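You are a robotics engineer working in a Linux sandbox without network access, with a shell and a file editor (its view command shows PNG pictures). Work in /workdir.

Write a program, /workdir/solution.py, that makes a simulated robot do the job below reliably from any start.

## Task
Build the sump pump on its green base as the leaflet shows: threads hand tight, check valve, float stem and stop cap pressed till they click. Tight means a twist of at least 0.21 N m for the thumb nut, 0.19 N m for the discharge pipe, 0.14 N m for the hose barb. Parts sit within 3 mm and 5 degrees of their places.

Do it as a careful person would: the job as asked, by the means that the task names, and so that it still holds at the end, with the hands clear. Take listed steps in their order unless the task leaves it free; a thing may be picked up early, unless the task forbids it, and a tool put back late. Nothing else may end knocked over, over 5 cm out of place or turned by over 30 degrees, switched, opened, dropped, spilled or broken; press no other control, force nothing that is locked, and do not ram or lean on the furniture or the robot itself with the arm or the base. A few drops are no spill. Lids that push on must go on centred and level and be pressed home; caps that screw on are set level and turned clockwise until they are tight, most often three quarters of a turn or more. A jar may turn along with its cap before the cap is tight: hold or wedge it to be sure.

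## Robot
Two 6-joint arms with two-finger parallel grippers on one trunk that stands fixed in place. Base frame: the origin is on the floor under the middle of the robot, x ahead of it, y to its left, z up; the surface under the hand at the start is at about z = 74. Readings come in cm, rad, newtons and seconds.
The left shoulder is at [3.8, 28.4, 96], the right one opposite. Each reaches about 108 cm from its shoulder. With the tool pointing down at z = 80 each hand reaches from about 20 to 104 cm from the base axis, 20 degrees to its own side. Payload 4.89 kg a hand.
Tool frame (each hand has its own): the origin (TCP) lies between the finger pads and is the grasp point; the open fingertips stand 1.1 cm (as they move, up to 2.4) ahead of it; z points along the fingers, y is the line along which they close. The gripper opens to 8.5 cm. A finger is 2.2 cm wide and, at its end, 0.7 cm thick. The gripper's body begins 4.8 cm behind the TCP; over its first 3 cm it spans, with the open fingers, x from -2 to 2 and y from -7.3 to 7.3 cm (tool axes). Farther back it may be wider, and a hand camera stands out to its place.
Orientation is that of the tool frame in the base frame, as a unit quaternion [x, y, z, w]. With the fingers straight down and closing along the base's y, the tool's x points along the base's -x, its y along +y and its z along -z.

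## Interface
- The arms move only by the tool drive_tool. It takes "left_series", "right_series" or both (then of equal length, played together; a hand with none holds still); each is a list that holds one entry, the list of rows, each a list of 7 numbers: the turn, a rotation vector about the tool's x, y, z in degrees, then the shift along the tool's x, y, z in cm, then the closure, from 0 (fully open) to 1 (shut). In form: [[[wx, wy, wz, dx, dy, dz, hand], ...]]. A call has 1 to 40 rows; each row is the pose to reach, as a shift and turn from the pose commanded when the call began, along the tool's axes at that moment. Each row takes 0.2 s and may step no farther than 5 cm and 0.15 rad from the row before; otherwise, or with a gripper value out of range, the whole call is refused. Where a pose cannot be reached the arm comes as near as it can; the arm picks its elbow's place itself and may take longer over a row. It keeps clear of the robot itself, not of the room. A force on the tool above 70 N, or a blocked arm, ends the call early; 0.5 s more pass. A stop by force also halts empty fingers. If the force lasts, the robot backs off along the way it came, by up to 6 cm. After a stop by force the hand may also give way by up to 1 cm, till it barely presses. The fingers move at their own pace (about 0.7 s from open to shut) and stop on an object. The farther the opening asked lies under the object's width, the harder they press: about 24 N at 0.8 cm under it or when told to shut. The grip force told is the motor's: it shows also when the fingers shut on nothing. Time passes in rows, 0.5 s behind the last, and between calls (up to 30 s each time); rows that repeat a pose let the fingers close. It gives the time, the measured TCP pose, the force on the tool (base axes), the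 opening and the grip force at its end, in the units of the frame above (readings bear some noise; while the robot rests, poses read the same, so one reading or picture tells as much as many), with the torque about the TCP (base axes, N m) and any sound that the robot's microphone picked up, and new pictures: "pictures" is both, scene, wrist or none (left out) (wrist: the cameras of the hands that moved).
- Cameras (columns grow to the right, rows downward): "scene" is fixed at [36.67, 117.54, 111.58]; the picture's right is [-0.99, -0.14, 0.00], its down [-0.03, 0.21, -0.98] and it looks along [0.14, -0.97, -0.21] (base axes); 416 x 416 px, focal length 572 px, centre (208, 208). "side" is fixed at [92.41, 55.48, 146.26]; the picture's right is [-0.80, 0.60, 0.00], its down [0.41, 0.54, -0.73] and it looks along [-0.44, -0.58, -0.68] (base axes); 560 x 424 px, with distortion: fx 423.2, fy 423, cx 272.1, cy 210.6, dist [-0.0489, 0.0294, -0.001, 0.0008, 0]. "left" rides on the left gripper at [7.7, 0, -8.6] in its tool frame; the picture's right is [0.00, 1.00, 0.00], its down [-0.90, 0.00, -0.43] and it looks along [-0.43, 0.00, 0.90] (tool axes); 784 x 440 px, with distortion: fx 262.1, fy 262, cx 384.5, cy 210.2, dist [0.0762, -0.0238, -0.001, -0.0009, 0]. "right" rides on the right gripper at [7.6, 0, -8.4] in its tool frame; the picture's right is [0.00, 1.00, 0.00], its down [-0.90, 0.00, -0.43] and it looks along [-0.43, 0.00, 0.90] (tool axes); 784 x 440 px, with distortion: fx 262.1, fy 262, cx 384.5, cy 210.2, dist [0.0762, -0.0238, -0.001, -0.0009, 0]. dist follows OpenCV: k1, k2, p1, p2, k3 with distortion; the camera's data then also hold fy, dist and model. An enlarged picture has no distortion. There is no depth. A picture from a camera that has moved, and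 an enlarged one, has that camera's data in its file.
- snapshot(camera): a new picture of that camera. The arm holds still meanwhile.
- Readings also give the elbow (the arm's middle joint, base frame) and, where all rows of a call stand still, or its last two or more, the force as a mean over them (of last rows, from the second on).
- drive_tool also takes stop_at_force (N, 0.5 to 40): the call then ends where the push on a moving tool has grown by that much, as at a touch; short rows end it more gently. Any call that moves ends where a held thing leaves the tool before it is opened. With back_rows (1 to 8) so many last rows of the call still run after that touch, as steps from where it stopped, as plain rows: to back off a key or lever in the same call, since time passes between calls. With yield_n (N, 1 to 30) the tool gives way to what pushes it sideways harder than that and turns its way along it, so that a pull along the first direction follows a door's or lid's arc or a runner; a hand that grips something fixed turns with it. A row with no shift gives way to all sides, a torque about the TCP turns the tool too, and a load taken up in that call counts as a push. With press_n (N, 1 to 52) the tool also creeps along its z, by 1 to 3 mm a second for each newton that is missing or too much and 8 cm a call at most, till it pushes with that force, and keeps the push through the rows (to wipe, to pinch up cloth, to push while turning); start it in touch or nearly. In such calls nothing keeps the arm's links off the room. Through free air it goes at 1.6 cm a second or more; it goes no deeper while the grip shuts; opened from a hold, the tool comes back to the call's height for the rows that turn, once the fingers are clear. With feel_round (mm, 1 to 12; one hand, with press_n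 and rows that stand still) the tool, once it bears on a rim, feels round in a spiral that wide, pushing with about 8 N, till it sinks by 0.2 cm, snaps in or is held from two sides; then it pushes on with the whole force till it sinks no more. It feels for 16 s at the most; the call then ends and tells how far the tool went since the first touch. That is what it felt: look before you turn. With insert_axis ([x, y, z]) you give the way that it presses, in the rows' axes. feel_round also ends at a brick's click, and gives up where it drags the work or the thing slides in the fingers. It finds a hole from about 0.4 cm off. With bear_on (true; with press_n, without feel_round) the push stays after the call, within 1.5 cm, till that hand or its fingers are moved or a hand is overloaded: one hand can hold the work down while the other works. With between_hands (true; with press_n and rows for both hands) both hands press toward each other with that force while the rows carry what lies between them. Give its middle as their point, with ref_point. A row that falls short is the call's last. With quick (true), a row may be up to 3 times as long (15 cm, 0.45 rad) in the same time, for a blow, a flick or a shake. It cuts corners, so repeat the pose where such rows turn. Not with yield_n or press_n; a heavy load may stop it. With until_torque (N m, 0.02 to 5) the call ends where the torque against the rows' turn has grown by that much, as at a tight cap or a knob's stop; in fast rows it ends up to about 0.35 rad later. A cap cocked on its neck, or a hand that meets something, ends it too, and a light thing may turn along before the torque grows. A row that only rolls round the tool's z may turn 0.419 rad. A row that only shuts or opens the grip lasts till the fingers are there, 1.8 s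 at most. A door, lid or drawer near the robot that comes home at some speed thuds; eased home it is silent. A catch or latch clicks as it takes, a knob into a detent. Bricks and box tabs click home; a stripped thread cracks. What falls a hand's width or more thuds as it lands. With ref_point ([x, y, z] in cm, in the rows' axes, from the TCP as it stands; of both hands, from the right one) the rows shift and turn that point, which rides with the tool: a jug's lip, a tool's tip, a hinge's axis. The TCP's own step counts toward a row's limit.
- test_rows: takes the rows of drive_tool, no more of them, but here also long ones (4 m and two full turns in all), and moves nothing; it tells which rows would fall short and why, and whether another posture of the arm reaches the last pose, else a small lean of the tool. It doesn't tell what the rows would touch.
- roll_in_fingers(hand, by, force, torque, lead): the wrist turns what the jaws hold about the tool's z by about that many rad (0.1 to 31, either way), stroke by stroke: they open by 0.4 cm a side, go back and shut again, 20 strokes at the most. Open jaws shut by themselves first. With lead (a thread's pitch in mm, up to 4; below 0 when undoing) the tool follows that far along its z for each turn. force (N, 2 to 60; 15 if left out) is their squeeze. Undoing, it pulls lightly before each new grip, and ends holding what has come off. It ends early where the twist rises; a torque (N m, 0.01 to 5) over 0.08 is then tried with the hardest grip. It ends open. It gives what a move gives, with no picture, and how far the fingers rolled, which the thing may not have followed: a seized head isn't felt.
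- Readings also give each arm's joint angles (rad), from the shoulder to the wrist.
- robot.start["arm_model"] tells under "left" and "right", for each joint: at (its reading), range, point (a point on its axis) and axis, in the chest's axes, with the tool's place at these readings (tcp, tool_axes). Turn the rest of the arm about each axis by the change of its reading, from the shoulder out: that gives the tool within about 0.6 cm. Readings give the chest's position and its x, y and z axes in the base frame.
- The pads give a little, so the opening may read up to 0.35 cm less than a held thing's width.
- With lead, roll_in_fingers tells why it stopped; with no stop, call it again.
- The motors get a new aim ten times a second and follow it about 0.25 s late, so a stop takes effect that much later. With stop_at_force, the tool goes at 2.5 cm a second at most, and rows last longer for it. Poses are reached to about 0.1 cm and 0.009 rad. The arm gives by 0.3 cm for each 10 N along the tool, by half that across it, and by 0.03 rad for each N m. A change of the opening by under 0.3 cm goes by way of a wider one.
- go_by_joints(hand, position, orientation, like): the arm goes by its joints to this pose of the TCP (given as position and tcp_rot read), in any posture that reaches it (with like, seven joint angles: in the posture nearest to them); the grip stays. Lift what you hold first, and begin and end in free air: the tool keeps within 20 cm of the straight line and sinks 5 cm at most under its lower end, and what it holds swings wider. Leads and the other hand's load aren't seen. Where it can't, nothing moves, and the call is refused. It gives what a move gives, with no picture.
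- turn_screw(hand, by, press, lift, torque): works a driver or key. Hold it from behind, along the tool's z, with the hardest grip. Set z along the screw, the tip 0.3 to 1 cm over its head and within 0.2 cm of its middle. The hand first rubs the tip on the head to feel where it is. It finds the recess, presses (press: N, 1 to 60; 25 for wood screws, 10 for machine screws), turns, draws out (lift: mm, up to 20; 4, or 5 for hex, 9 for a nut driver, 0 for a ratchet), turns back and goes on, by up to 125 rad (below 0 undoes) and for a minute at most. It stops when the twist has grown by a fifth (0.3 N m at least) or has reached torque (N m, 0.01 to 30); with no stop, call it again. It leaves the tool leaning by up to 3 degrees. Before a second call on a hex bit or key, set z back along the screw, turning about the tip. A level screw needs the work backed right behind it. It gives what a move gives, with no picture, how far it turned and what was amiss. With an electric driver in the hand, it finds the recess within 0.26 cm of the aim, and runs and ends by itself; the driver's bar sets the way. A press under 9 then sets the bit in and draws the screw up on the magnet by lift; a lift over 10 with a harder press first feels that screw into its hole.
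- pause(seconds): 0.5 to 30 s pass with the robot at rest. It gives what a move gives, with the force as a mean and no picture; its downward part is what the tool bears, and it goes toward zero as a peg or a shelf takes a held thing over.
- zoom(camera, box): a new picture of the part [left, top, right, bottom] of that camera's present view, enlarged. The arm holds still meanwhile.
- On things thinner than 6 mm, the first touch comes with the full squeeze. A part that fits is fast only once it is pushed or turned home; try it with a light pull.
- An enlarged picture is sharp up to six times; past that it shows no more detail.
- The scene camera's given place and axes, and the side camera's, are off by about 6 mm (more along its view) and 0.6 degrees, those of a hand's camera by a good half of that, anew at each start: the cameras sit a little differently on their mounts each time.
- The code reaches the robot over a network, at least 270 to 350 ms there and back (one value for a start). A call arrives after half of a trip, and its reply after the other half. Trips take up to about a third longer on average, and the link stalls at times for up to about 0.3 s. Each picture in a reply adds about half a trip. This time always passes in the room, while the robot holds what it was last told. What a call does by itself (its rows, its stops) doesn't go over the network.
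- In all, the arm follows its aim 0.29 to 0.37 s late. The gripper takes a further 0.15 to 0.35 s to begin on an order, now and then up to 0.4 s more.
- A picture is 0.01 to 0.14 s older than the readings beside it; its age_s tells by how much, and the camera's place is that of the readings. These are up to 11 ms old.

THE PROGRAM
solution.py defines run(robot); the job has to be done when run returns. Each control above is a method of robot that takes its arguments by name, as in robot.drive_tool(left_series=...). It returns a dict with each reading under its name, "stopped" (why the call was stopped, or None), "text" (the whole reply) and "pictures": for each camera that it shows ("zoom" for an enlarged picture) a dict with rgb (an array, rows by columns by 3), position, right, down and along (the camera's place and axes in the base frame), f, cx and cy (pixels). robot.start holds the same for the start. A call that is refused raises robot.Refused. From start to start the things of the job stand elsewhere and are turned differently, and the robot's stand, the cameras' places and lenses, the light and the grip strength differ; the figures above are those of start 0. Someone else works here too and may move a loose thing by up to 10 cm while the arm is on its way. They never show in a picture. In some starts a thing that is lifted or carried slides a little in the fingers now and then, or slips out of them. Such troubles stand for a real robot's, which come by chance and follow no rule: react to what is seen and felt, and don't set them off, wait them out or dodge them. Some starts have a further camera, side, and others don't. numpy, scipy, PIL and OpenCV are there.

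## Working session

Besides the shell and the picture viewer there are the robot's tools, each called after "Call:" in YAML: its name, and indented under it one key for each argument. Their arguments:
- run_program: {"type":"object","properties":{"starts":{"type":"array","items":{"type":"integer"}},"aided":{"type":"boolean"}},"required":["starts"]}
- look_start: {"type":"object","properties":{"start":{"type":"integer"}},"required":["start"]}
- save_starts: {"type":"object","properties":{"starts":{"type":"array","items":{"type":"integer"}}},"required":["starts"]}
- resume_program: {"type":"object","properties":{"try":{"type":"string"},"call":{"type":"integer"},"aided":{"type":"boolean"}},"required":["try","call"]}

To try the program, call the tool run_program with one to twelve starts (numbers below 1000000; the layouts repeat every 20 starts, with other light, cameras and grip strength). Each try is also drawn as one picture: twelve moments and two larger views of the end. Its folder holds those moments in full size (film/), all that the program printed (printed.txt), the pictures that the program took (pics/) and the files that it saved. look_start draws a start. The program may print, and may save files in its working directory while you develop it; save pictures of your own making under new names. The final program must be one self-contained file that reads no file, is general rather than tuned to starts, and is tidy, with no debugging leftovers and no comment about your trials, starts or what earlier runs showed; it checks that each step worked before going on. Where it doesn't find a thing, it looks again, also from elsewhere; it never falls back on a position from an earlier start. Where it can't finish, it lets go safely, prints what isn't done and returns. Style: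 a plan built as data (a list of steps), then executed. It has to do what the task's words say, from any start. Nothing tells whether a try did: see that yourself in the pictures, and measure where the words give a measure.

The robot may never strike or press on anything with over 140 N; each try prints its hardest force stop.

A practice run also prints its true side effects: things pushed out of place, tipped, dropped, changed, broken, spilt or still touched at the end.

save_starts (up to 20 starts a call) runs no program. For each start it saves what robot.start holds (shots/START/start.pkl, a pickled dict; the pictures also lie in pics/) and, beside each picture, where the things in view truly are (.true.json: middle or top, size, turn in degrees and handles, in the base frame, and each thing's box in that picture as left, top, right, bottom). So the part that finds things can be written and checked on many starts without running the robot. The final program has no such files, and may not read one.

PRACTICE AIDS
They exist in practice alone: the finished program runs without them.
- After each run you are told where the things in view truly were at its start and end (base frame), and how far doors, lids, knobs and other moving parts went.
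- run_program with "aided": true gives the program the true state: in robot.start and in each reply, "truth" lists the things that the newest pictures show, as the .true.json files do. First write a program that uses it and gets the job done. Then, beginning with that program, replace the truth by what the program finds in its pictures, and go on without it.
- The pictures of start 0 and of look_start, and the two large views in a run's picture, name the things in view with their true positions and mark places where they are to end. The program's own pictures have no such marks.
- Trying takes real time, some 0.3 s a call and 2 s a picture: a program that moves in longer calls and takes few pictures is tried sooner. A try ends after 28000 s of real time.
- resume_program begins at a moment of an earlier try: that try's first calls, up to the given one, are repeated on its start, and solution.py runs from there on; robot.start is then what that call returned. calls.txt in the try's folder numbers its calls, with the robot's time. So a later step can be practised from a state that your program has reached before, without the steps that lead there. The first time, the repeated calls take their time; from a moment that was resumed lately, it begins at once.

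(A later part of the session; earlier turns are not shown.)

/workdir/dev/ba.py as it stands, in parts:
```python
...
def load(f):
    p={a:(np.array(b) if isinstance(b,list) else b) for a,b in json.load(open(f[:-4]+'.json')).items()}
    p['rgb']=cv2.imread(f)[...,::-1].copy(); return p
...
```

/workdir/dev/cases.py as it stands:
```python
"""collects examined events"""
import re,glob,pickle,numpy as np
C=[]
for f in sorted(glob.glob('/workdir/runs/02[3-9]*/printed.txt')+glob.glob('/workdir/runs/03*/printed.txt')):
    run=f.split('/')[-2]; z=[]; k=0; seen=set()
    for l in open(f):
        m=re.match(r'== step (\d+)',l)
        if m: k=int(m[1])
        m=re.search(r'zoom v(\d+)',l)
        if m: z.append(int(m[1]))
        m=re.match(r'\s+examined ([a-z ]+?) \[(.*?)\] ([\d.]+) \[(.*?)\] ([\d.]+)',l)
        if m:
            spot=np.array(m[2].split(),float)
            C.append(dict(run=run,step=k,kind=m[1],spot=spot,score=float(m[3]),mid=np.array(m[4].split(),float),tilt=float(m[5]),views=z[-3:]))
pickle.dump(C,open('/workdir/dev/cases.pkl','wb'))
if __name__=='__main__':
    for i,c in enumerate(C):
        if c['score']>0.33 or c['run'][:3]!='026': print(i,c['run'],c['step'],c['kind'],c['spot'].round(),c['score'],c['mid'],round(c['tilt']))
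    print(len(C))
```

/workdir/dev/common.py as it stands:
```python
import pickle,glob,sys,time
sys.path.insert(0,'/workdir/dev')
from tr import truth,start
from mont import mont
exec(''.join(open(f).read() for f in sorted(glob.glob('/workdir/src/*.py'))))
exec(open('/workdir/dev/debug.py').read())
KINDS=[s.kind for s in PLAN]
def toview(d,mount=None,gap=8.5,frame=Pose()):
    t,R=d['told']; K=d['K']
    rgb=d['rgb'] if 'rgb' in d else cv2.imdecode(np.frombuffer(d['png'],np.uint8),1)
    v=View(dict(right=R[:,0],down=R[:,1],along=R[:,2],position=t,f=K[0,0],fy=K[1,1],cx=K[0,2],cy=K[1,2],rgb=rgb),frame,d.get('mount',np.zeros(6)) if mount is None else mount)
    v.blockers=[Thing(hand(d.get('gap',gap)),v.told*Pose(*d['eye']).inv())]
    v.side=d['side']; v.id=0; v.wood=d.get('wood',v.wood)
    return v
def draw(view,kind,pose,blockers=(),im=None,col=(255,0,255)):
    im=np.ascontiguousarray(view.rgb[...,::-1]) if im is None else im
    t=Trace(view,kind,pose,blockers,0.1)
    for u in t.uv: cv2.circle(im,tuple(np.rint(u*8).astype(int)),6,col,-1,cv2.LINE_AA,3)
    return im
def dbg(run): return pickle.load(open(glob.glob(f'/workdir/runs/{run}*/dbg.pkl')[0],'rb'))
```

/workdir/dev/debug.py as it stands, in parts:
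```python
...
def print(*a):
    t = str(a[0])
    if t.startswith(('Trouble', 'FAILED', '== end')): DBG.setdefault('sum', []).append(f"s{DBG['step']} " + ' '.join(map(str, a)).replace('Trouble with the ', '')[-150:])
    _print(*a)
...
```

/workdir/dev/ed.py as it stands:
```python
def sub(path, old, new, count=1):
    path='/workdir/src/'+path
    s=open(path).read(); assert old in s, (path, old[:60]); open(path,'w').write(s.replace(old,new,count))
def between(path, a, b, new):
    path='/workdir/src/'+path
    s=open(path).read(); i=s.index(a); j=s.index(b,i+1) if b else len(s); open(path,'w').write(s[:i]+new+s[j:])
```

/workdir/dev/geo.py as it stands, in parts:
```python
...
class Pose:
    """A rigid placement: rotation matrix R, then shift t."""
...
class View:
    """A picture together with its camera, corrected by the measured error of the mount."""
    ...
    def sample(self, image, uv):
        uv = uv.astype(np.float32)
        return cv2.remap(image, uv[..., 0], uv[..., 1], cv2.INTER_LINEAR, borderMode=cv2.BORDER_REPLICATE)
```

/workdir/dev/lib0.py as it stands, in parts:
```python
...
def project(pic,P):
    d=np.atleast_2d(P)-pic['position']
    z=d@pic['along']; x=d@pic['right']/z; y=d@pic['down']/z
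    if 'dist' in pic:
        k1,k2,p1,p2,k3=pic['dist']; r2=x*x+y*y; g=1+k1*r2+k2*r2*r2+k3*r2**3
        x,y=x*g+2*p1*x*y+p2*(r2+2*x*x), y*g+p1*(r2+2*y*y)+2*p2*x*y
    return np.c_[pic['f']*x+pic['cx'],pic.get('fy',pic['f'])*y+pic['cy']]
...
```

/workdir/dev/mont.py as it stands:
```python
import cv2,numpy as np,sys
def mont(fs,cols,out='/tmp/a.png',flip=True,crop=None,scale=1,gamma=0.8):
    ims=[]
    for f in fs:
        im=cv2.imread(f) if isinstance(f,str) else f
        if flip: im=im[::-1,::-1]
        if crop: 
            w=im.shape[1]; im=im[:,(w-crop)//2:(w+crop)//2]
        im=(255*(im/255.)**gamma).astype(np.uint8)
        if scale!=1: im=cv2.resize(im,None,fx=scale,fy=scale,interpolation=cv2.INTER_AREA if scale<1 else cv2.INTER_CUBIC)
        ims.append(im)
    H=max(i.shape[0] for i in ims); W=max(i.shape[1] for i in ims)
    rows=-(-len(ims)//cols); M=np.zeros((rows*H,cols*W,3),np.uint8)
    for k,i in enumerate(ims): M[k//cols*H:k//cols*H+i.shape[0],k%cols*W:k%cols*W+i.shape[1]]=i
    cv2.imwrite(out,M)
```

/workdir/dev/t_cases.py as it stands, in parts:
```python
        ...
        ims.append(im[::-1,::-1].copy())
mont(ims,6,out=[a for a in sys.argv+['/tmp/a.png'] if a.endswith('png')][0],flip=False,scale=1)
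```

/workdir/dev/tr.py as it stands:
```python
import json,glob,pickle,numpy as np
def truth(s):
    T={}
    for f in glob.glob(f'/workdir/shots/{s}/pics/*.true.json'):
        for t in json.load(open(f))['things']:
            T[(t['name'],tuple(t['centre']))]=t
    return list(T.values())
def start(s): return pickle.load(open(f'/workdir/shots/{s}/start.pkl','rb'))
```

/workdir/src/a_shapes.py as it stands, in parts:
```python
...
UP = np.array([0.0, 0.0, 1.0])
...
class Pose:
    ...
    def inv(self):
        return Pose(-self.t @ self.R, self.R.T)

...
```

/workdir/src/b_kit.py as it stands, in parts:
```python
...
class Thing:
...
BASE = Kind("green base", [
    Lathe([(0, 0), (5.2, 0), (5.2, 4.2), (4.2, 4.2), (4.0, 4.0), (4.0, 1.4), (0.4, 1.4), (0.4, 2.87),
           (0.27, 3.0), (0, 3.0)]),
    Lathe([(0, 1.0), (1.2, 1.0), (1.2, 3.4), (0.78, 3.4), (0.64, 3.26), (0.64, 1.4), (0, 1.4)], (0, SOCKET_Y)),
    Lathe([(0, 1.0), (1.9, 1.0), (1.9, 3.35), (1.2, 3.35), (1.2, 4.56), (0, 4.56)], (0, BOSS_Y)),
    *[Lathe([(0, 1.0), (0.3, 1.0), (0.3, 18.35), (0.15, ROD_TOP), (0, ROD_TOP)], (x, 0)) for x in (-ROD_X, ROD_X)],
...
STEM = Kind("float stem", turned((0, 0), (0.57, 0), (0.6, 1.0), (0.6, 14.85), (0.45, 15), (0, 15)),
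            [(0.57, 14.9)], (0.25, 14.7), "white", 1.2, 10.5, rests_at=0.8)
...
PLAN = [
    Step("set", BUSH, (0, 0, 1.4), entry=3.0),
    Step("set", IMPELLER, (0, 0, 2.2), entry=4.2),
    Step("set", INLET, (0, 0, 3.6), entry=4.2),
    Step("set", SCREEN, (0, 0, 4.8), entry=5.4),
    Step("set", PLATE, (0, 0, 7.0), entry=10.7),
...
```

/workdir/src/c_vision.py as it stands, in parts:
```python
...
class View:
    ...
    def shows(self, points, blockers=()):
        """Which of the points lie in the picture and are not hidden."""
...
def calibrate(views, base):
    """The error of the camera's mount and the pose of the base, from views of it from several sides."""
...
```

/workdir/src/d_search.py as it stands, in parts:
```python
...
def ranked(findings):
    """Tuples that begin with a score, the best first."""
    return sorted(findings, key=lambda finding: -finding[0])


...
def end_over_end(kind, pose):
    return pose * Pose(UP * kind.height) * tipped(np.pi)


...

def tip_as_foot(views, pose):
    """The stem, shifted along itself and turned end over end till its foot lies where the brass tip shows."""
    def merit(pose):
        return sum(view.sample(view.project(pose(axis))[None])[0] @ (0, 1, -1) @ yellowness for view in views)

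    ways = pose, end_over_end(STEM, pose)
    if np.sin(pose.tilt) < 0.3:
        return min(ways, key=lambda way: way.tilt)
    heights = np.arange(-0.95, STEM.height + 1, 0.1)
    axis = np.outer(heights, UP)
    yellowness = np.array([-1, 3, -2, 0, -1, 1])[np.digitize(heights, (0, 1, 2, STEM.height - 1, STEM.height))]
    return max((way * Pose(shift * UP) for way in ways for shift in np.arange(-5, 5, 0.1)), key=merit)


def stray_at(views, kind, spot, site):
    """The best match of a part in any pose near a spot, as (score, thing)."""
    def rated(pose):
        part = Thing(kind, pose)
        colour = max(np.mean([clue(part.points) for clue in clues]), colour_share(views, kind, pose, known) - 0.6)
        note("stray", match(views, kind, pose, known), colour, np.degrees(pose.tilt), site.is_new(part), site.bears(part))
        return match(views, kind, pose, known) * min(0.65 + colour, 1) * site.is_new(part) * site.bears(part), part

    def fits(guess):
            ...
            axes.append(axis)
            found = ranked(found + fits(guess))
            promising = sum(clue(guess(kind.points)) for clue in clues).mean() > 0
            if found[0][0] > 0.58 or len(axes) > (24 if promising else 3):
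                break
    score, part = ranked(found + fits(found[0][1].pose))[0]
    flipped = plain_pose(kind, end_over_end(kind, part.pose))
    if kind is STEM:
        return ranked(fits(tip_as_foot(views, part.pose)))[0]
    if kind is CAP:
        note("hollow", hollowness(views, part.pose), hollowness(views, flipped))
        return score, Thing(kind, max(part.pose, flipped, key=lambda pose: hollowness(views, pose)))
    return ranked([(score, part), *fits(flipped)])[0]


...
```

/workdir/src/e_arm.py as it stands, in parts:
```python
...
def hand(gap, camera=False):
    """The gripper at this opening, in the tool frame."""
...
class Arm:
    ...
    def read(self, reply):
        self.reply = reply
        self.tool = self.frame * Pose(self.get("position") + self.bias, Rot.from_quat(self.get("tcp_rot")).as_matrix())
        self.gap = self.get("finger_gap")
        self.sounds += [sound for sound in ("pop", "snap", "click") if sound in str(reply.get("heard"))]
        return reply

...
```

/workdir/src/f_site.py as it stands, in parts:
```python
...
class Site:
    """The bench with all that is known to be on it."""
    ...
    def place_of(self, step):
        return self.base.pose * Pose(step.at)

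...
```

```bash
cd /workdir && cat src/e_arm.py; ls runs/029_start78/pics | grep png | sort -n | head -24 | tr '\n' ' '; cat dev/debug.py; cat dev/build.py
```

```text
# ---------------------------------------------------------------------------------------------
# The arms
# ---------------------------------------------------------------------------------------------

OPEN = 8.5
DOWN = np.diag([-1.0, 1.0, -1.0])


class Trouble(Exception):
    """Something did not go as it should."""


class Lost(Trouble):
    """A search all over the bench has not brought the part to light."""


def pointing_down(place, yaw):
    return upright(place, yaw) * Pose(R=DOWN)


def tip_lead(gap):
    """How far the fingertips stand ahead of the TCP at this opening."""
    return np.sqrt(5.7 ** 2 - (gap / 2 - 0.55) ** 2) - 3.28


@cache
def hand(gap, camera=False):
    """The gripper at this opening, in the tool frame."""
    y, tip = gap / 2, tip_lead(gap)
    finger = [((-1.1, y, tip - 3.75), (1.1, y + 0.72, tip)),
              ((-1.1, y, tip - 3.75), (1.1, y + 1.4, tip - 0.6)),
              ((-1.45, y, tip - 4.3), (1.45, y + 1.8, tip - 3.7)),
              ((-1.45, y / 2, tip - 5.4), (1.45, min(y + 3.4, 7.4), tip - 4.2)),
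              ((-1.45, 0, tip - 7.0), (1.45, min(y + 4.6, 7.4), tip - 5.4)),
              ((-1.45, 0, -9.3), (1.45, 6.3 + y / 4, tip - 7.0))]
    fixed = [((-2.0, -4.2, -10.0), (2.0, 4.2, -4.8)), ((-5.4, -1.6, -11.8), (-3.0, 1.6, -8.2)),
             *[((-a, -b, -19.0), (a, b, -10.0)) for a, b in ((3.7, 1.4), (2.8, 2.8), (1.4, 3.7))],
             *[((3.3, -1.3, -12.5), (9.6, 1.3, -8.2))] * camera]
    return Kind("hand", [Slab(np.multiply(a, (1, s, 1)), np.multiply(b, (1, s, 1))) for a, b in finger for s in (-1, 1)]
                + [Slab(a, b) for a, b in fixed])


class Arm:
    """One arm with its gripper and its camera."""

    def __init__(self, robot, side, sounds):
        self.robot, self.side, self.sounds = robot, side, sounds
        self.sign = 1 if side == "left" else -1
        model = robot.start["arm_model"][side]
        joint = np.array(model["point"])
        across = np.array(model["axis"][1])
        self.shoulder = joint[0] + robot.start["chest position"]
        self.inset = abs((joint[6] - joint[0]) @ across)
        self.links = sum(np.linalg.norm(np.cross(joint[b] - joint[a], across)) for a, b in ((1, 3), (3, 4)))
        self.wrist = np.linalg.norm((joint[6] - joint[5])[:2]), joint[5][2] - model["tcp"][2]
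        self.opening = OPEN             # the gap asked of the fingers
        self.frame = Pose()             # takes this arm's readings into the frame that both arms share
        self.bias = np.zeros(3)         # by how much the tool's place as the camera has it differs from the reading
        self.mount = np.zeros(6)        # error of the camera's mount
        self.wood = None                # colour of the bench in this camera
        self.load = None                # the thing in the fingers, with its pose in the tool frame
        self.lens = robot.start["pictures"][side]
        self.read(robot.start)
        self.aim = self.tool            # the pose last commanded, from which rows count
        self.eye = self.tool.inv() * View(self.lens, self.frame, self.mount).told

    def read(self, reply):
        self.reply = reply
        self.tool = self.frame * Pose(self.get("position") + self.bias, Rot.from_quat(self.get("tcp_rot")).as_matrix())
        self.gap = self.get("finger_gap")
        self.sounds += [sound for sound in ("pop", "snap", "click") if sound in str(reply.get("heard"))]
        return reply

    def get(self, name):
        return self.reply.get(f"{self.side}_{name}")

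    @property
    def carried(self):
        """The thing in the fingers, where it now is."""
        return Thing(self.load.kind, self.tool * self.load.pose)

    @property
    def outline(self):
        """Points all over the hand and its load, in the tool frame."""
        return np.vstack([hand(self.gap, camera=True).points, *([self.load.points] if self.load else [])])

    def grips(self, kind):
        """Whether the fingers are as far apart as such a part would keep them."""
        return -0.45 < self.gap - kind.width < 0.3

    def heading(self, place):
        """The direction in which the arm points when its wrist is at that place."""
        x, y = (place - self.shoulder)[:2]
        return np.arctan2(y, x) + self.sign * np.arcsin(min(self.inset / np.hypot(x, y), 1))

    def wrist_at(self, pose):
        """The middles of the three housings of the wrist at that pose, from the tool back to the forearm."""
        outer = pose.t - self.wrist[1] * pose.R[:, 2]
        heading = self.heading(outer)
        across = np.array([-np.sin(heading), np.cos(heading), 0])
        middle = outer - self.wrist[0] * unit(np.cross(pose.R[:, 2], across))
        return np.array([outer, middle, middle + self.sign * self.inset * across])

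    def limbs_at(self, pose):
        """Points along the axes of the wrist's housings and of the forearm at that pose."""
        outer, middle, inner = self.wrist_at(pose)
        back = self.shoulder - inner
        bend = np.sqrt(max(self.links ** 2 - back @ back, 0)) * unit(np.cross(np.cross(back, UP), back))
        housings = (outer + 3 * pose.R[:, 2], outer), (outer, middle), (middle, inner)
        return np.vstack([np.linspace(a, b + 2.5 * unit(b - a), 5) for a, b in housings]
                         + [np.linspace(inner, inner + (back + bend) / 2, 9)])

    def roll(self, pose):
        """The turn of the last joint at that pose."""
        outer, middle, _ = self.wrist_at(pose)
        x, y, _ = (middle - outer) @ pose.R
        return np.arctan2(y, x)

    def slack(self, pose):
        """By how much the arm could still stretch at that pose."""
        return self.links - np.linalg.norm(self.wrist_at(pose)[2] - self.shoulder)

    def leeway(self, pose):
        """By how much the wrist could come nearer to the trunk or to the other shoulder at that pose."""
        wrist = self.wrist_at(pose)
        return min(wrist[:, 0].min() - 14, np.linalg.norm(wrist - self.shoulder * (1, -1, 1), axis=1).min() - 32)

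    def within_reach(self, pose):
        """The pose, leant back about the foot of its load as far as the arm needs to reach it."""
        pivot = pose(self.load.pose.t) if self.load else pose.t
        back = unit(np.cross(pose.t - self.shoulder, UP))
        for lean in np.arange(0, 0.6, 0.01):
            leant = pose.turned(lean * back, pivot)
            if self.slack(leant) > 0.7:
                break
        return leant

    def path(self, a, b, step):
        """Poses for rows from a to b that keep the last joint off its end and the arm within its reach."""
        turn = self.roll(b) + self.heading(b.t) - self.roll(a) - self.heading(a.t)
        turn += wrap(b.yaw - a.yaw - turn)
        lean = Rot.from_matrix(b.R @ a.turned(turn * UP, a.t).R.T).as_rotvec()
        n = 6 * (int(max(np.linalg.norm(b.t - a.t) / step, np.hypot(turn, np.linalg.norm(lean)) / 0.13)) + 1)
        fine = [self.within_reach(a.turned(s * turn * UP, a.t).turned(s * lean, a.t).shifted(s * (b.t - a.t)))
                for s in np.arange(1, n + 1) / n]
        poses = [a]
        for pose, after in zip(fine, fine[1:]):
            if np.linalg.norm(after.t - poses[-1].t) > step or after.angle_to(poses[-1]) > 0.135:
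                poses.append(pose)
        return poses[1:] + fine[-1:]

    def play(self, rows, **options):
        """One call; a row is a shift and a turn in the tool's axes, and a gap. Returns why it stopped, or None."""
        series = [[*np.degrees(row[3:6]).tolist(), *map(float, row[:3]), float(np.clip(1 - row[6] / OPEN, 0, 1))]
                  for row in rows]
        poses = [self.aim] + [self.aim.nudged(row) for row in rows]
        stopped = self.read(self.robot.drive_tool(**{f"{self.side}_series": [series]}, **options))["stopped"]
        self.aim = poses[-1]
        note("err", (self.tool.t - self.aim.t), np.degrees(Rot.from_matrix(self.tool.R @ self.aim.R.T).as_rotvec()))
        if "now the measured one" in self.reply["text"]:
            self.aim = self.tool
        elif stopped or "press_n" in options:
            last = Pose(self.tool.t, min(poses, key=lambda pose: np.linalg.norm(pose.t - self.tool.t)).R)
            self.aim = last.turned(wrap(self.tool.yaw - last.yaw) * UP, last.t)
        if self.load and ("left the tool" in str(stopped) or self.gap < self.load.kind.width - 0.7):
            lost, self.load = self.load, None
            raise Trouble(f"the {lost.kind.name} slipped out of the fingers")
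        return stopped

    def drive(self, poses, **options):
        """Plays the poses as rows. Returns why it stopped, or None."""
        stopped = None
        while poses and not stopped:
            steps = list(takewhile(lambda step: step.angle_to(Pose()) < 3, [self.aim.inv() * p for p in poses[:40]]))
            poses = poses[len(steps):]
            stopped = self.play([[*s.t, *Rot.from_matrix(s.R).as_rotvec(), self.opening] for s in steps], **options)
        return stopped

    def move(self, *goals, step=4.0, **options):
        """Goes through the goals on straight lines. Returns why it stopped, or None."""
        poses = [self.aim]
        for goal in goals:
            poses += self.path(poses[-1], goal, step)
        return self.drive(poses[1:] + poses[-1:], **options)

    def go(self, *goals, within=1.5, **options):
        """A move through free air, which nothing should stop. A clear miss is made good."""
        for _ in range(2):
            stopped = self.move(*goals, **options)
            if stopped:
                raise Trouble(f"the {self.side} arm was stopped: {stopped}")
            miss = np.linalg.norm(self.tool.t - self.aim.t)
            if miss < 0.45 and self.tool.angle_to(self.aim) < 0.02:
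                break
            self.aim, goals = self.tool, goals[-1:]
        if miss > within:
            raise Trouble(f"the {self.side} arm does not get where it should")

    def settle(self, goal):
        """Goes slowly to a goal close by, and corrects what the fingertips or the foot of the load miss it by."""
        point = self.load.pose.t if self.load else np.zeros(3)
        self.go(goal, step=0.5)
        for share in (0.8, 0.5, 0.3):
            miss = self.tool(point) - self.aim(point)
            lean = Rot.from_matrix(self.tool.R @ self.aim.R.T).as_rotvec()
            if np.linalg.norm(miss[:2]) < 0.07 and abs(miss[2]) < 0.12 and np.linalg.norm(lean) < 0.008:
                break
            self.aim = self.aim.turned(share * lean, self.aim(point)).shifted(share * miss)
            self.go(goal)

    def bear_down(self, force, rows, **options):
        """Pushes straight down with that force."""
        self.drive([self.aim] * rows, press_n=force, insert_axis=(-UP @ self.aim.R).tolist(), **options)

    def spin(self, angle, shift, rate=0.4, then=None, **options):
        """Rolls the hand about its own axis, and then sets the fingers to a gap. Returns why it stopped, or None."""
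        end = np.array([*(shift @ self.aim.R), 0, 0, -angle])
        rows = [[*(share * end), self.opening] for share in np.linspace(0, 1, int(abs(angle) / rate) + 2)[1:]]
        self.opening = self.opening if then is None else then
        return self.play(rows + [[*end, self.opening]], **options)

    def set_gap(self, gap):
        """Opens or shuts the fingers, and waits till they are there or press on something."""
        self.opening = gap
        for _ in range(3):
            before = self.gap
            self.drive([self.aim] * 2)
            if abs(self.gap - max(gap, 0)) < 0.25 or gap < before and self.get("finger_force") > 5:
                break

    def true_eye(self, views, mount):
        """Finds the camera's place on the hand from views with the hand turned in several ways."""
        self.mount = mount
        turns = np.vstack([np.c_[view.read_tool.R, np.eye(3)] for view in views] + [0.3 * np.eye(6)[2]])
        misses = np.concatenate([view.told.t - view.read_tool(self.eye.t) for view in views] + [[0]])
        change, bias = np.linalg.lstsq(turns, misses, rcond=None)[0].reshape(2, 3)
        note("eye", change, bias, misses - turns @ np.r_[change, bias])
        self.eye, self.bias, self.aim = self.eye.shifted(change), bias, self.aim.shifted(bias)
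        self.read(self.reply)

    def picture(self, point, across):
        """An enlarged view of about so many cm round that point."""
        height, width = self.lens["rgb"].shape[:2]
        p = (self.tool * self.eye.nudged(self.mount)).inv()(point)
        half = np.clip(self.lens["f"] * across / 2 / p[2], height / 12, height / 2) * np.array([width / height, 1])
        ray = p[:2] / p[2]
        k1, k2 = self.lens.get("dist", (0, 0))[:2]
        bent = ray * (1 + k1 * (ray @ ray) + k2 * (ray @ ray) ** 2)
        middle = np.clip(bent * self.lens["f"] + (self.lens["cx"], self.lens["cy"]), half, (width, height) - half)
        box = np.rint([*(middle - half), *(middle + half)]).astype(int).tolist()
        view = View(self.robot.zoom(camera=self.side, box=box)["pictures"]["zoom"], self.frame, self.mount)
        view.read_tool, self.tool = self.tool.shifted(-self.bias), view.told * self.eye.inv()
        self.bias = self.tool.t - view.read_tool.t
        view.blockers = [Thing(hand(self.gap), self.tool)]
        self.wood = view.wood = view.wood if self.wood is None else self.wood
        note_view(self, view)
        return view


000_left.png 000_right.png 000_scene.png 000_side.png 004_zoom.png 006_zoom.png 009_zoom.png 011_zoom.png 014_zoom.png 018_zoom.png 020_zoom.png 024_zoom.png 027_zoom.png 029_zoom.png 032_zoom.png 034_zoom.png 038_zoom.png 040_zoom.png 044_zoom.png 047_zoom.png 052_zoom.png 054_zoom.png 057_zoom.png 064_zoom.png import pickle, time, base64, zlib, traceback, sys
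np.set_printoptions(precision=2, suppress=True, linewidth=200)
DBG = dict(n=0, views=[], fits=[], t0=time.time(), step=-1)
_print = print
def print(*a):
    t = str(a[0])
    if t.startswith(('Trouble', 'FAILED', '== end')): DBG.setdefault('sum', []).append(f"s{DBG['step']} " + ' '.join(map(str, a)).replace('Trouble with the ', '')[-150:])
    _print(*a)
def note(*a):
    if a[0] == 'examined': DBG.setdefault('sum', []).append(f"s{DBG['step']} {a[0]}" + (f" {a[3]:.2f} tilt {a[5] or 0:.0f}" if a[0] == 'examined' else ''))
    print("   ", *[tuple(round(float(v), 2) for v in x) if isinstance(x, tuple) else round(x, 2) if isinstance(x, float) else x for x in a])
def note_view(arm, view):
    view.id = len(DBG['views'])
    DBG['views'].append(dict(side=arm.side, call=DBG['n'], step=DBG['step'], told=(view.told.t, view.told.R), mount=arm.mount.copy(), K=view.K, gap=arm.gap, wood=view.wood, truth=DBG.get('truth'),
                             eye=(arm.eye.t, arm.eye.R), png=cv2.imencode('.jpg', view.rgb, [cv2.IMWRITE_JPEG_QUALITY, 93, cv2.IMWRITE_JPEG_SAMPLING_FACTOR, cv2.IMWRITE_JPEG_SAMPLING_FACTOR_444])[1].tobytes(), load=arm.load and (arm.load.kind.name, arm.load.pose.t, arm.load.pose.R)))
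def note_fit(view, kind, pose, blockers=()):
    DBG['fits'].append((view.id, kind.name, (pose.t.copy(), pose.R.copy()), [(b.kind.name, b.pose.t.copy(), b.pose.R.copy()) for b in blockers]))
class Spy:
    def __init__(self, robot):
        self._r, self.start, self.Refused = robot, robot.start, robot.Refused
    def __getattr__(self, name):
        f = getattr(self._r, name)
        def call(**k):
            t = time.time(); r = f(**k); DBG['n'] += 1; DBG['truth'] = r.get('truth')
            side = 'left' if 'left_series' in k or k.get('hand') == 'left' else 'right'
            o = {a: round(b, 3) if isinstance(b, float) else b for a, b in k.items() if 'series' not in a and a not in ('box',)}
            rows = len(k[side + '_series'][0]) if side + '_series' in k else ''
            if name == 'zoom':
                print(f"[{DBG['n']}] zoom v{len(DBG['views'])} ({time.time() - t:.1f}s)")
            else:
                lines = [l for l in r['text'].split('\n') if l.strip() and not l.startswith(('left', 'right', 'chest', 'time_s', 'stopped'))]
                print(f"[{DBG['n']}] t={r.get('time_s')} {name[:5]} {side[0]} {rows} {o or ''} p={r.get(side + '_position')} F={r.get(side + '_mean force') or r.get(side + '_contact_force')} M={r.get(side + '_moment')} gap={r.get(side + '_finger_gap')}/{r.get(side + '_finger_force')} {'STOP ' + str(r['stopped']).replace('the force on the tool changed by as much as was asked', 'force').replace('the commanded pose now lies on the row', 'ROW').replace('s line, as far along as the tool got', '') if r['stopped'] else ''} {lines or ''} ({time.time() - t:.1f}s)")
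            return r
        return call
def kind_named(name):
    return next(k for k in [BASE, BLOCK, LEAFLET] + [s.kind for s in PLAN] if k.name == name)
def freeze(job):
    P = lambda p: (p.t, p.R); T = lambda t: t and (t.kind.name, P(t.pose))
    arms = [{**{k: v for k, v in a.__dict__.items() if k in ('side', 'sign', 'shoulder', 'inset', 'links', 'wrist', 'opening', 'clicked', 'mount', 'wood', 'gap', 'bias')},
             'lens': {k: (v.shape if k == 'rgb' else v) for k, v in a.lens.items()}, 'frame': P(a.frame), 'eye': P(a.eye), 'tool': P(a.tool), 'aim': P(a.aim), 'load': T(a.load)} for a in job.arms]
    return dict(n=DBG['n'], arms=arms, arm=job.arms.index(job.arm), bench=job.bench, base=T(job.site.base), loose=[T(t) for t in job.site.loose], built=[T(t) for t in job.site.built], edge=job.site.edge, fixtures=[T(t) for t in job.site.fixtures if t.kind.name != 'hand'])
def thaw(robot, st):
    T = lambda t: t and Thing(kind_named(t[0]), Pose(*t[1]))
    job = Job.__new__(Job); job.arms = []; job.sounds = []
    for d in st['arms']:
        a = Arm.__new__(Arm); a.__dict__.update(d); a.robot = robot
        a.lens = {**d['lens'], 'rgb': np.zeros(d['lens']['rgb'], np.uint8)}
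        a.frame, a.eye, a.tool, a.load = Pose(*d['frame']), Pose(*d['eye']), Pose(*d['tool']), T(d['load'])
        a.aim = Pose(*d.get('aim', d['tool'])); a.sounds = job.sounds
        if robot and robot.start.get(a.side + '_position'): a.read(robot.start)
        job.arms.append(a)
    job.site = site = Site(T(st['base'])); job.bench, site.loose, site.built = st['bench'], [T(t) for t in st['loose']], [T(t) for t in st['built']]
    site.fixtures = [T(t) for t in st.get('fixtures', [])]; job.origin = job.holder = None; site.edge = st.get('edge', site.base.pose.t[0] - 27.5)
    job.arm = job.arms[st.get('arm', 0)]
    DBG['n'] = st['n']
    return job
def before(job, robot):
    pass
def after(job, robot):
    if len(STEPS) and STEPS[-1] == len(PLAN) - 1: job.withdraw()
def run(robot):
    robot = Spy(robot); states = {}; job = None
    try:
        if STATE:
            job = thaw(robot, pickle.loads(zlib.decompress(base64.b64decode(STATE))))
        else:
            job = Job(robot); job.survey()
        before(job, robot)
        for k in STEPS:
            states[k] = freeze(job); DBG['step'] = k
            print(f"== step {k} {PLAN[k].kind.name} after call {DBG['n']}, real {time.time() - DBG['t0']:.0f}")
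            if not job.perform(PLAN[k]) and PLAN[k].entry: raise Trouble('step failed')
        states[99] = freeze(job)
        print(f"== end after call {DBG['n']}, real {time.time() - DBG['t0']:.0f}")
        after(job, robot)
    except Exception:
        print('FAILED', traceback.format_exc()[-900:])
        try:
            states[98] = freeze(job)
            job.arm.picture(job.arm.tool((0, 0, 25)), 99)
            cv2.imwrite('fail_scene.jpg', robot.zoom(camera='scene', box=[60, 80, 360, 380])['pictures']['zoom']['rgb'][..., ::-1])
        except Exception:
            print(traceback.format_exc()[-300:])
    print(' ' * 3000 + '.'); print('\n'.join(DBG.get('sum', [])[-40:]))
    pickle.dump(states, open('states.pkl', 'wb'))
    pickle.dump(dict(states=states, views=DBG['views'], fits=DBG['fits'], extra=DBG.get('extra')), open('dbg.pkl', 'wb'))
"""build.py [steps=a-b,c] [from=RUNDIR:step] [exp=file] | final"""
import sys,glob,pickle,zlib,base64,re
a=dict(x.split('=') if '=' in x else (x,1) for x in sys.argv[1:])
src=''.join(open(f).read() for f in sorted(glob.glob('/workdir/src/*.py')))
if 'final' in a:
    src=re.sub(r'(?m)^ *note(_view|_fit)?\(.*\n','',src).rstrip()+'\n'
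else:
    st=''; first=0
    if 'from' in a:
        r,k=a['from'].split(':'); s=pickle.load(open(f'/workdir/runs/{r}/states.pkl','rb'))[int(k)]; first=int(k)
        st=base64.b64encode(zlib.compress(pickle.dumps(s))).decode(); print('resume',r,'at call',s['n'])
    steps=[]
    for p in a.get('steps',f'{first}-19').split(','):
        if p: q=[int(x) for x in p.split('-')]; steps+=list(range(q[0],q[-1]+1))
    src+=f"STATE = {st!r}\nSTEPS = {steps}\n"+open('/workdir/dev/debug.py').read()
    if 'exp' in a: src+=open(a['exp']).read()
open('/workdir/solution.py','w').write(src); compile(src,'s','exec')
```

```bash
cd /workdir && export OMP_NUM_THREADS=1 OPENBLAS_NUM_THREADS=1 && cat > dev/fromfinal.py <<'EOF'
exec(open('/workdir/dev/common.py').read())
import json
def picview(run,i,mount=np.zeros(6),frame=Pose(),gap=8.5):
    f=glob.glob(f'/workdir/runs/{run}*/pics/{i:03d}_zoom.png')[0]
    d=json.load(open(f[:-3]+'json')); d['rgb']=np.ascontiguousarray(cv2.imread(f)[...,::-1])
    v=View(d,frame,mount); v.id=0
    a=np.arctan2(.43,.9); eye=Pose((7.65,0,-8.5),np.c_[(0,1,0),(-np.cos(a),0,-np.sin(a)),(-np.sin(a),0,np.cos(a))])
    v.blockers=[Thing(hand(gap),v.told*eye.inv())]
    return v
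def arm_cal(run,first,ids,base):
    vs=[picview(run,i) for i in ids]; pose,mount=calibrate(vs,Pose(base)); frame=Pose(base)*pose.inv(); wood=picview(run,first).wood
    def mk(i,gap=8.5):
        v=picview(run,i,mount,frame,gap); v.wood=wood; return v
    return mk
def site_at(base,k):
    site=Site(Thing(BASE,Pose(base))); site.edge=base[0]-27.5
    site.built=[Thing(s.kind,site.place_of(s)) for s in PLAN[:k] if s.entry]
    return site
EOF
cat > /tmp/t.py <<'EOF'
exec(open('/workdir/dev/fromfinal.py').read())
note=lambda *a:None
base=(72.5,5.5,74.0); run='029_start78'
R=arm_cal(run,24,(27,29,32,34),base); L=arm_cal(run,4,(6,9,11,14),base)
site=site_at(base,16)
sets={'lying':([R(i) for i in (486,488,491)],np.array([62.,5,75])),'up':([L(i) for i in (540,543,545)],np.array([72.5,15.3,80]))}
pickle.dump({k:([dict(v.__dict__,blockers=None,told=(v.told.t,v.told.R),camera=(v.camera.t,v.camera.R)) for v in vs],s) for k,(vs,s) in sets.items()},open('/tmp/sets.pkl','wb'))
for k,(vs,spot) in sets.items():
    s,p=stray_at(vs,STEM,spot,site); print(k,s,p.pose.t,p.pose(UP*15),np.degrees(p.pose.tilt))
    for v in vs:
        ax=p.pose(np.outer(np.arange(-.75,16,0.5),UP))
        print(np.round(v.sample(v.project(ax)[None])[0]@(0,1,-1),1)); print(v.shows(ax,site.things).astype(int))
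EOF
python3 /tmp/t.py
```

```text
lying 0.6817971059439729 [66.86 14.75 74.6 ] [59.06  1.93 74.6 ] 89.99999999999999
[-0.4  1.3  1.2  0.3  0.1  0.1  0.1  0.1  0.1  0.1  0.   0.1  0.7  1.4  1.4  1.3  1.4  1.3  1.4  1.5  1.6  1.6  1.4  1.2  0.9  0.7  0.8  0.2  0.2  0.2  0.2  0.2  0.6  0.6]
[0 0 0 0 0 0 0 0 0 0 0 0 0 0 0 0 0 0 0 0 0 0 0 0 0 0 0 1 1 1 1 1 1 1]
[0.3 0.3 0.3 0.3 0.  0.  0.  0.  0.  0.  0.  0.  0.  0.  0.  0.  0.  0.  0.  0.  0.  0.  0.  0.  0.  0.  0.  0.  0.  0.  0.  0.  0.5 0.5]
[1 1 1 1 1 1 1 1 1 1 1 1 1 1 1 1 1 1 1 1 1 1 1 1 1 1 1 1 1 1 1 1 1 1]
[0.3 0.3 0.3 0.4 0.1 0.  0.  0.  0.  0.  0.  0.  0.  0.  0.  0.  0.  0.  0.  0.  0.  0.  0.  0.  0.  0.  0.  0.  0.  0.  0.1 0.1 0.2 0.6]
[1 1 1 1 1 1 1 1 1 1 1 1 1 1 1 1 1 1 1 1 1 1 1 1 1 1 1 1 1 1 1 1 1 1]
up 0.6352420041291233 [72.43 15.29 75.48] [72.43 15.29 90.48] 0.0
[0.2 0.2 0.2 0.2 0.2 0.2 0.2 0.2 0.2 0.2 0.2 0.2 0.2 0.2 0.2 0.2 0.2 0.2 0.2 0.2 0.2 0.2 0.2 0.2 0.2 0.2 0.6 0.6 0.6 0.4 0.4 0.3 0.3 0.2]
[0 0 1 1 1 1 1 1 1 1 1 1 1 1 1 1 1 1 1 1 1 1 1 1 1 1 1 1 1 1 1 1 1 1]
[0.2 0.2 0.2 0.1 0.1 0.1 0.1 0.1 0.1 0.1 0.1 0.1 0.1 0.1 0.1 0.1 0.1 0.1 0.1 0.1 0.1 0.1 0.1 0.1 0.1 0.1 0.1 0.1 0.2 0.8 0.8 0.6 0.2 0.1]
[0 0 0 0 1 1 1 1 1 1 1 1 1 1 1 1 1 1 1 1 1 1 1 1 1 1 1 1 1 1 1 1 0 0]
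[ 0.2  0.2  0.2  0.2  0.2 -0.   0.   0.   0.1  0.1  0.1  0.1  0.1  0.1  0.1  0.1  0.1  0.1  0.1  0.1  0.1  0.1  0.1  0.1  0.1  0.1  0.1  0.1  0.1  0.6  0.6  0.6  0.5  0.3]
[0 0 0 0 0 0 0 0 0 0 0 0 0 0 0 0 0 0 1 1 1 1 1 1 1 1 1 1 1 1 1 1 1 1]
```

```bash
cd /workdir && export OMP_NUM_THREADS=1 OPENBLAS_NUM_THREADS=1 && python3 dev/cases.py | grep stem; cat > /tmp/e.py <<'EOF'
exec(open('dev/ed.py').read())
between('d_search.py','def tip_as_foot','def stray_at','''def tip_as_foot(views, pose, blockers):
    """The stem, shifted along itself and turned end over end till its foot lies where the brass tip shows."""
    if np.sin(pose.tilt) < 0.3:
        return min(pose, end_over_end(STEM, pose), key=lambda way: way.tilt)
    heights, tip, length, fits = np.arange(-5, STEM.height + 5, 0.1), 10, int(10 * STEM.height), []
    for way in (pose, end_over_end(STEM, pose)):
        axis = way(np.outer(heights, UP))
        shown = np.array([view.shows(axis, blockers) for view in views])
        tints = np.array([view.sample(view.project(axis)[None])[0] - view.wood for view in views])
        yellowness = (tints @ (0, 1, -1)).clip(-0.25, 0.4)
        brass, white = (shown * (yellowness - 0.1)).sum(0), (shown * (-yellowness - 0.07)).sum(0)
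        fits += [(3 * brass[k:k + tip].sum() + white[k + tip:k + length].sum(), way * Pose(heights[k] * UP))
                 for k in range(len(heights) - length)]
    note("tip", *(round(ranked(half)[0][0], 1) for half in (fits[:len(fits) // 2], fits[len(fits) // 2:])))
    return ranked(fits)[0][1]


''')
sub('d_search.py','tip_as_foot(views, part.pose)','tip_as_foot(views, part.pose, known)')
EOF
python3 /tmp/e.py; sed -i 's/^note=lambda \*a:None/note=lambda *a:print(*a) if a[0]=="tip" else None/' /tmp/t.py; python3 /tmp/t.py | grep -v "^\["
```

```text
47 024_start56 16 float stem [48. 21. 82.] 0.86 [47.6  22.09  0.6 ] 90
144 026_start63 0 float stem [50. 28. 75.] 0.34 [49.93 25.79  6.77] 29
178 026_start63 1 float stem [ 82. -34.  75.] 0.79 [ 79.88 -33.37   8.33] 0
278 027_start103 16 float stem [47.  1. 75.] 0.8 [42.87 -1.19  0.57] 90
295 027_start114 16 float stem [44.  9. 82.] 0.62 [46.65 13.86  0.6 ] 90
296 027_start114 16 float stem [46. 13. 75.] 0.77 [49.43 16.55  0.57] 90
297 027_start114 16 float stem [62. 21. 75.] 0.72 [61.96 18.06  2.36] 76
298 027_start114 16 float stem [48. 20. 75.] 0.88 [46.19 15.26  0.6 ] 90
299 027_start114 16 float stem [56. 21. 75.] 0.76 [58.1  16.87  2.34] 76
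300 027_start114 16 float stem [45. 30. 82.] 0.7 [43.56 22.32  0.53] 90
312 027_start119 16 float stem [48.  2. 82.] 0.64 [47.5  -1.55  0.54] 90
323 028_start112 16 float stem [74. 14. 75.] 0.82 [77.22 10.77  0.58] 90
325 028_start114 16 float stem [60.  1. 82.] 0.12 [61.58  3.01  0.6 ] 90
326 028_start114 16 float stem [48.  9. 75.] 0.82 [52.24  9.43  0.59] 90
332 028_start121 16 float stem [48.  7. 75.] 0.76 [52.17  7.34  0.6 ] 90
335 028_start143 16 float stem [56. 27. 75.] 0.4 [55.16 35.83  0.6 ] 90
336 028_start143 16 float stem [48.  4. 75.] 0.69 [44.3   4.81  0.6 ] 90
tip 58.3 40.2
lying 0.7207319881168147 [58.5   1.01 74.6 ] [66.32 13.81 74.43] 90.63508556059278
up 0.6352420041291233 [72.43 15.29 75.48] [72.43 15.29 90.48] 0.0
```

```bash
cd /workdir && export OMP_NUM_THREADS=1 OPENBLAS_NUM_THREADS=1 && sed -e "s/^if 'v' not in sys.argv: note=.*/note=lambda *a:print(*a,end=' ') if a[0]=='tip' else None/" -e "s/^        for u in Trace(v,k,p.pose,\[\],0.1).uv: cv2.circle(im,\(.*\),6,(255,255,0),-1/        for u in v.project(p.pose([UP*0.5])): cv2.circle(im,\1,90,(255,255,0),1/" -e "s/mont(ims,6/mont(ims,9/; s/S=200/S=170/" dev/t_cases.py > dev/t_tip.py && (python3 dev/t_tip.py 47,278,295-299 /tmp/a.png > /tmp/o1 & python3 dev/t_tip.py 300,312,323,326,332,336,178 /tmp/b.png > /tmp/o2; wait; cat /tmp/o1 /tmp/o2; python3 -c "
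import cv2,numpy as np
cv2.imwrite('/tmp/a.png',np.vstack([cv2.imread('/tmp/a.png'),cv2.imread('/tmp/b.png')]))")
```

```text
Traceback (most recent call last):
  File "/workdir/dev/t_tip.py", line 14, in <module>
    s,p=stray_at(vs,k,c['spot'],site)
        ~~~~~~~~^^^^^^^^^^^^^^^^^^^^^
  File "<string>", line 795, in stray_at
  File "<string>", line 761, in tip_as_foot
  File "/workdir/dev/t_tip.py", line 4, in <lambda>
    note=lambda *a:print(*a,end=' ') if a[0]=='tip' else None
                   ~~~~~^^^^^^^^^^^^
TypeError: print() got an unexpected keyword argument 'end'
Traceback (most recent call last):
  File "/workdir/dev/t_tip.py", line 14, in <module>
    s,p=stray_at(vs,k,c['spot'],site)
        ~~~~~~~~^^^^^^^^^^^^^^^^^^^^^
  File "<string>", line 795, in stray_at
  File "<string>", line 761, in tip_as_foot
  File "/workdir/dev/t_tip.py", line 4, in <lambda>
    note=lambda *a:print(*a,end=' ') if a[0]=='tip' else None
                   ~~~~~^^^^^^^^^^^^
TypeError: print() got an unexpected keyword argument 'end'
Traceback (most recent call last):
  File "<string>", line 3, in <module>
    cv2.imwrite('/tmp/a.png',np.vstack([cv2.imread('/tmp/a.png'),cv2.imread('/tmp/b.png')]))
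                             ~~~~~~~~~^^^^^^^^^^^^^^^^^^^^^^^^^^^^^^^^^^^^^^^^^^^^^^^^^^^^^
ValueError: all the input array dimensions except for the concatenation axis must match exactly, but along dimension 1, the array at index 0 has size 1568 and the array at index 1 has size 1200
```

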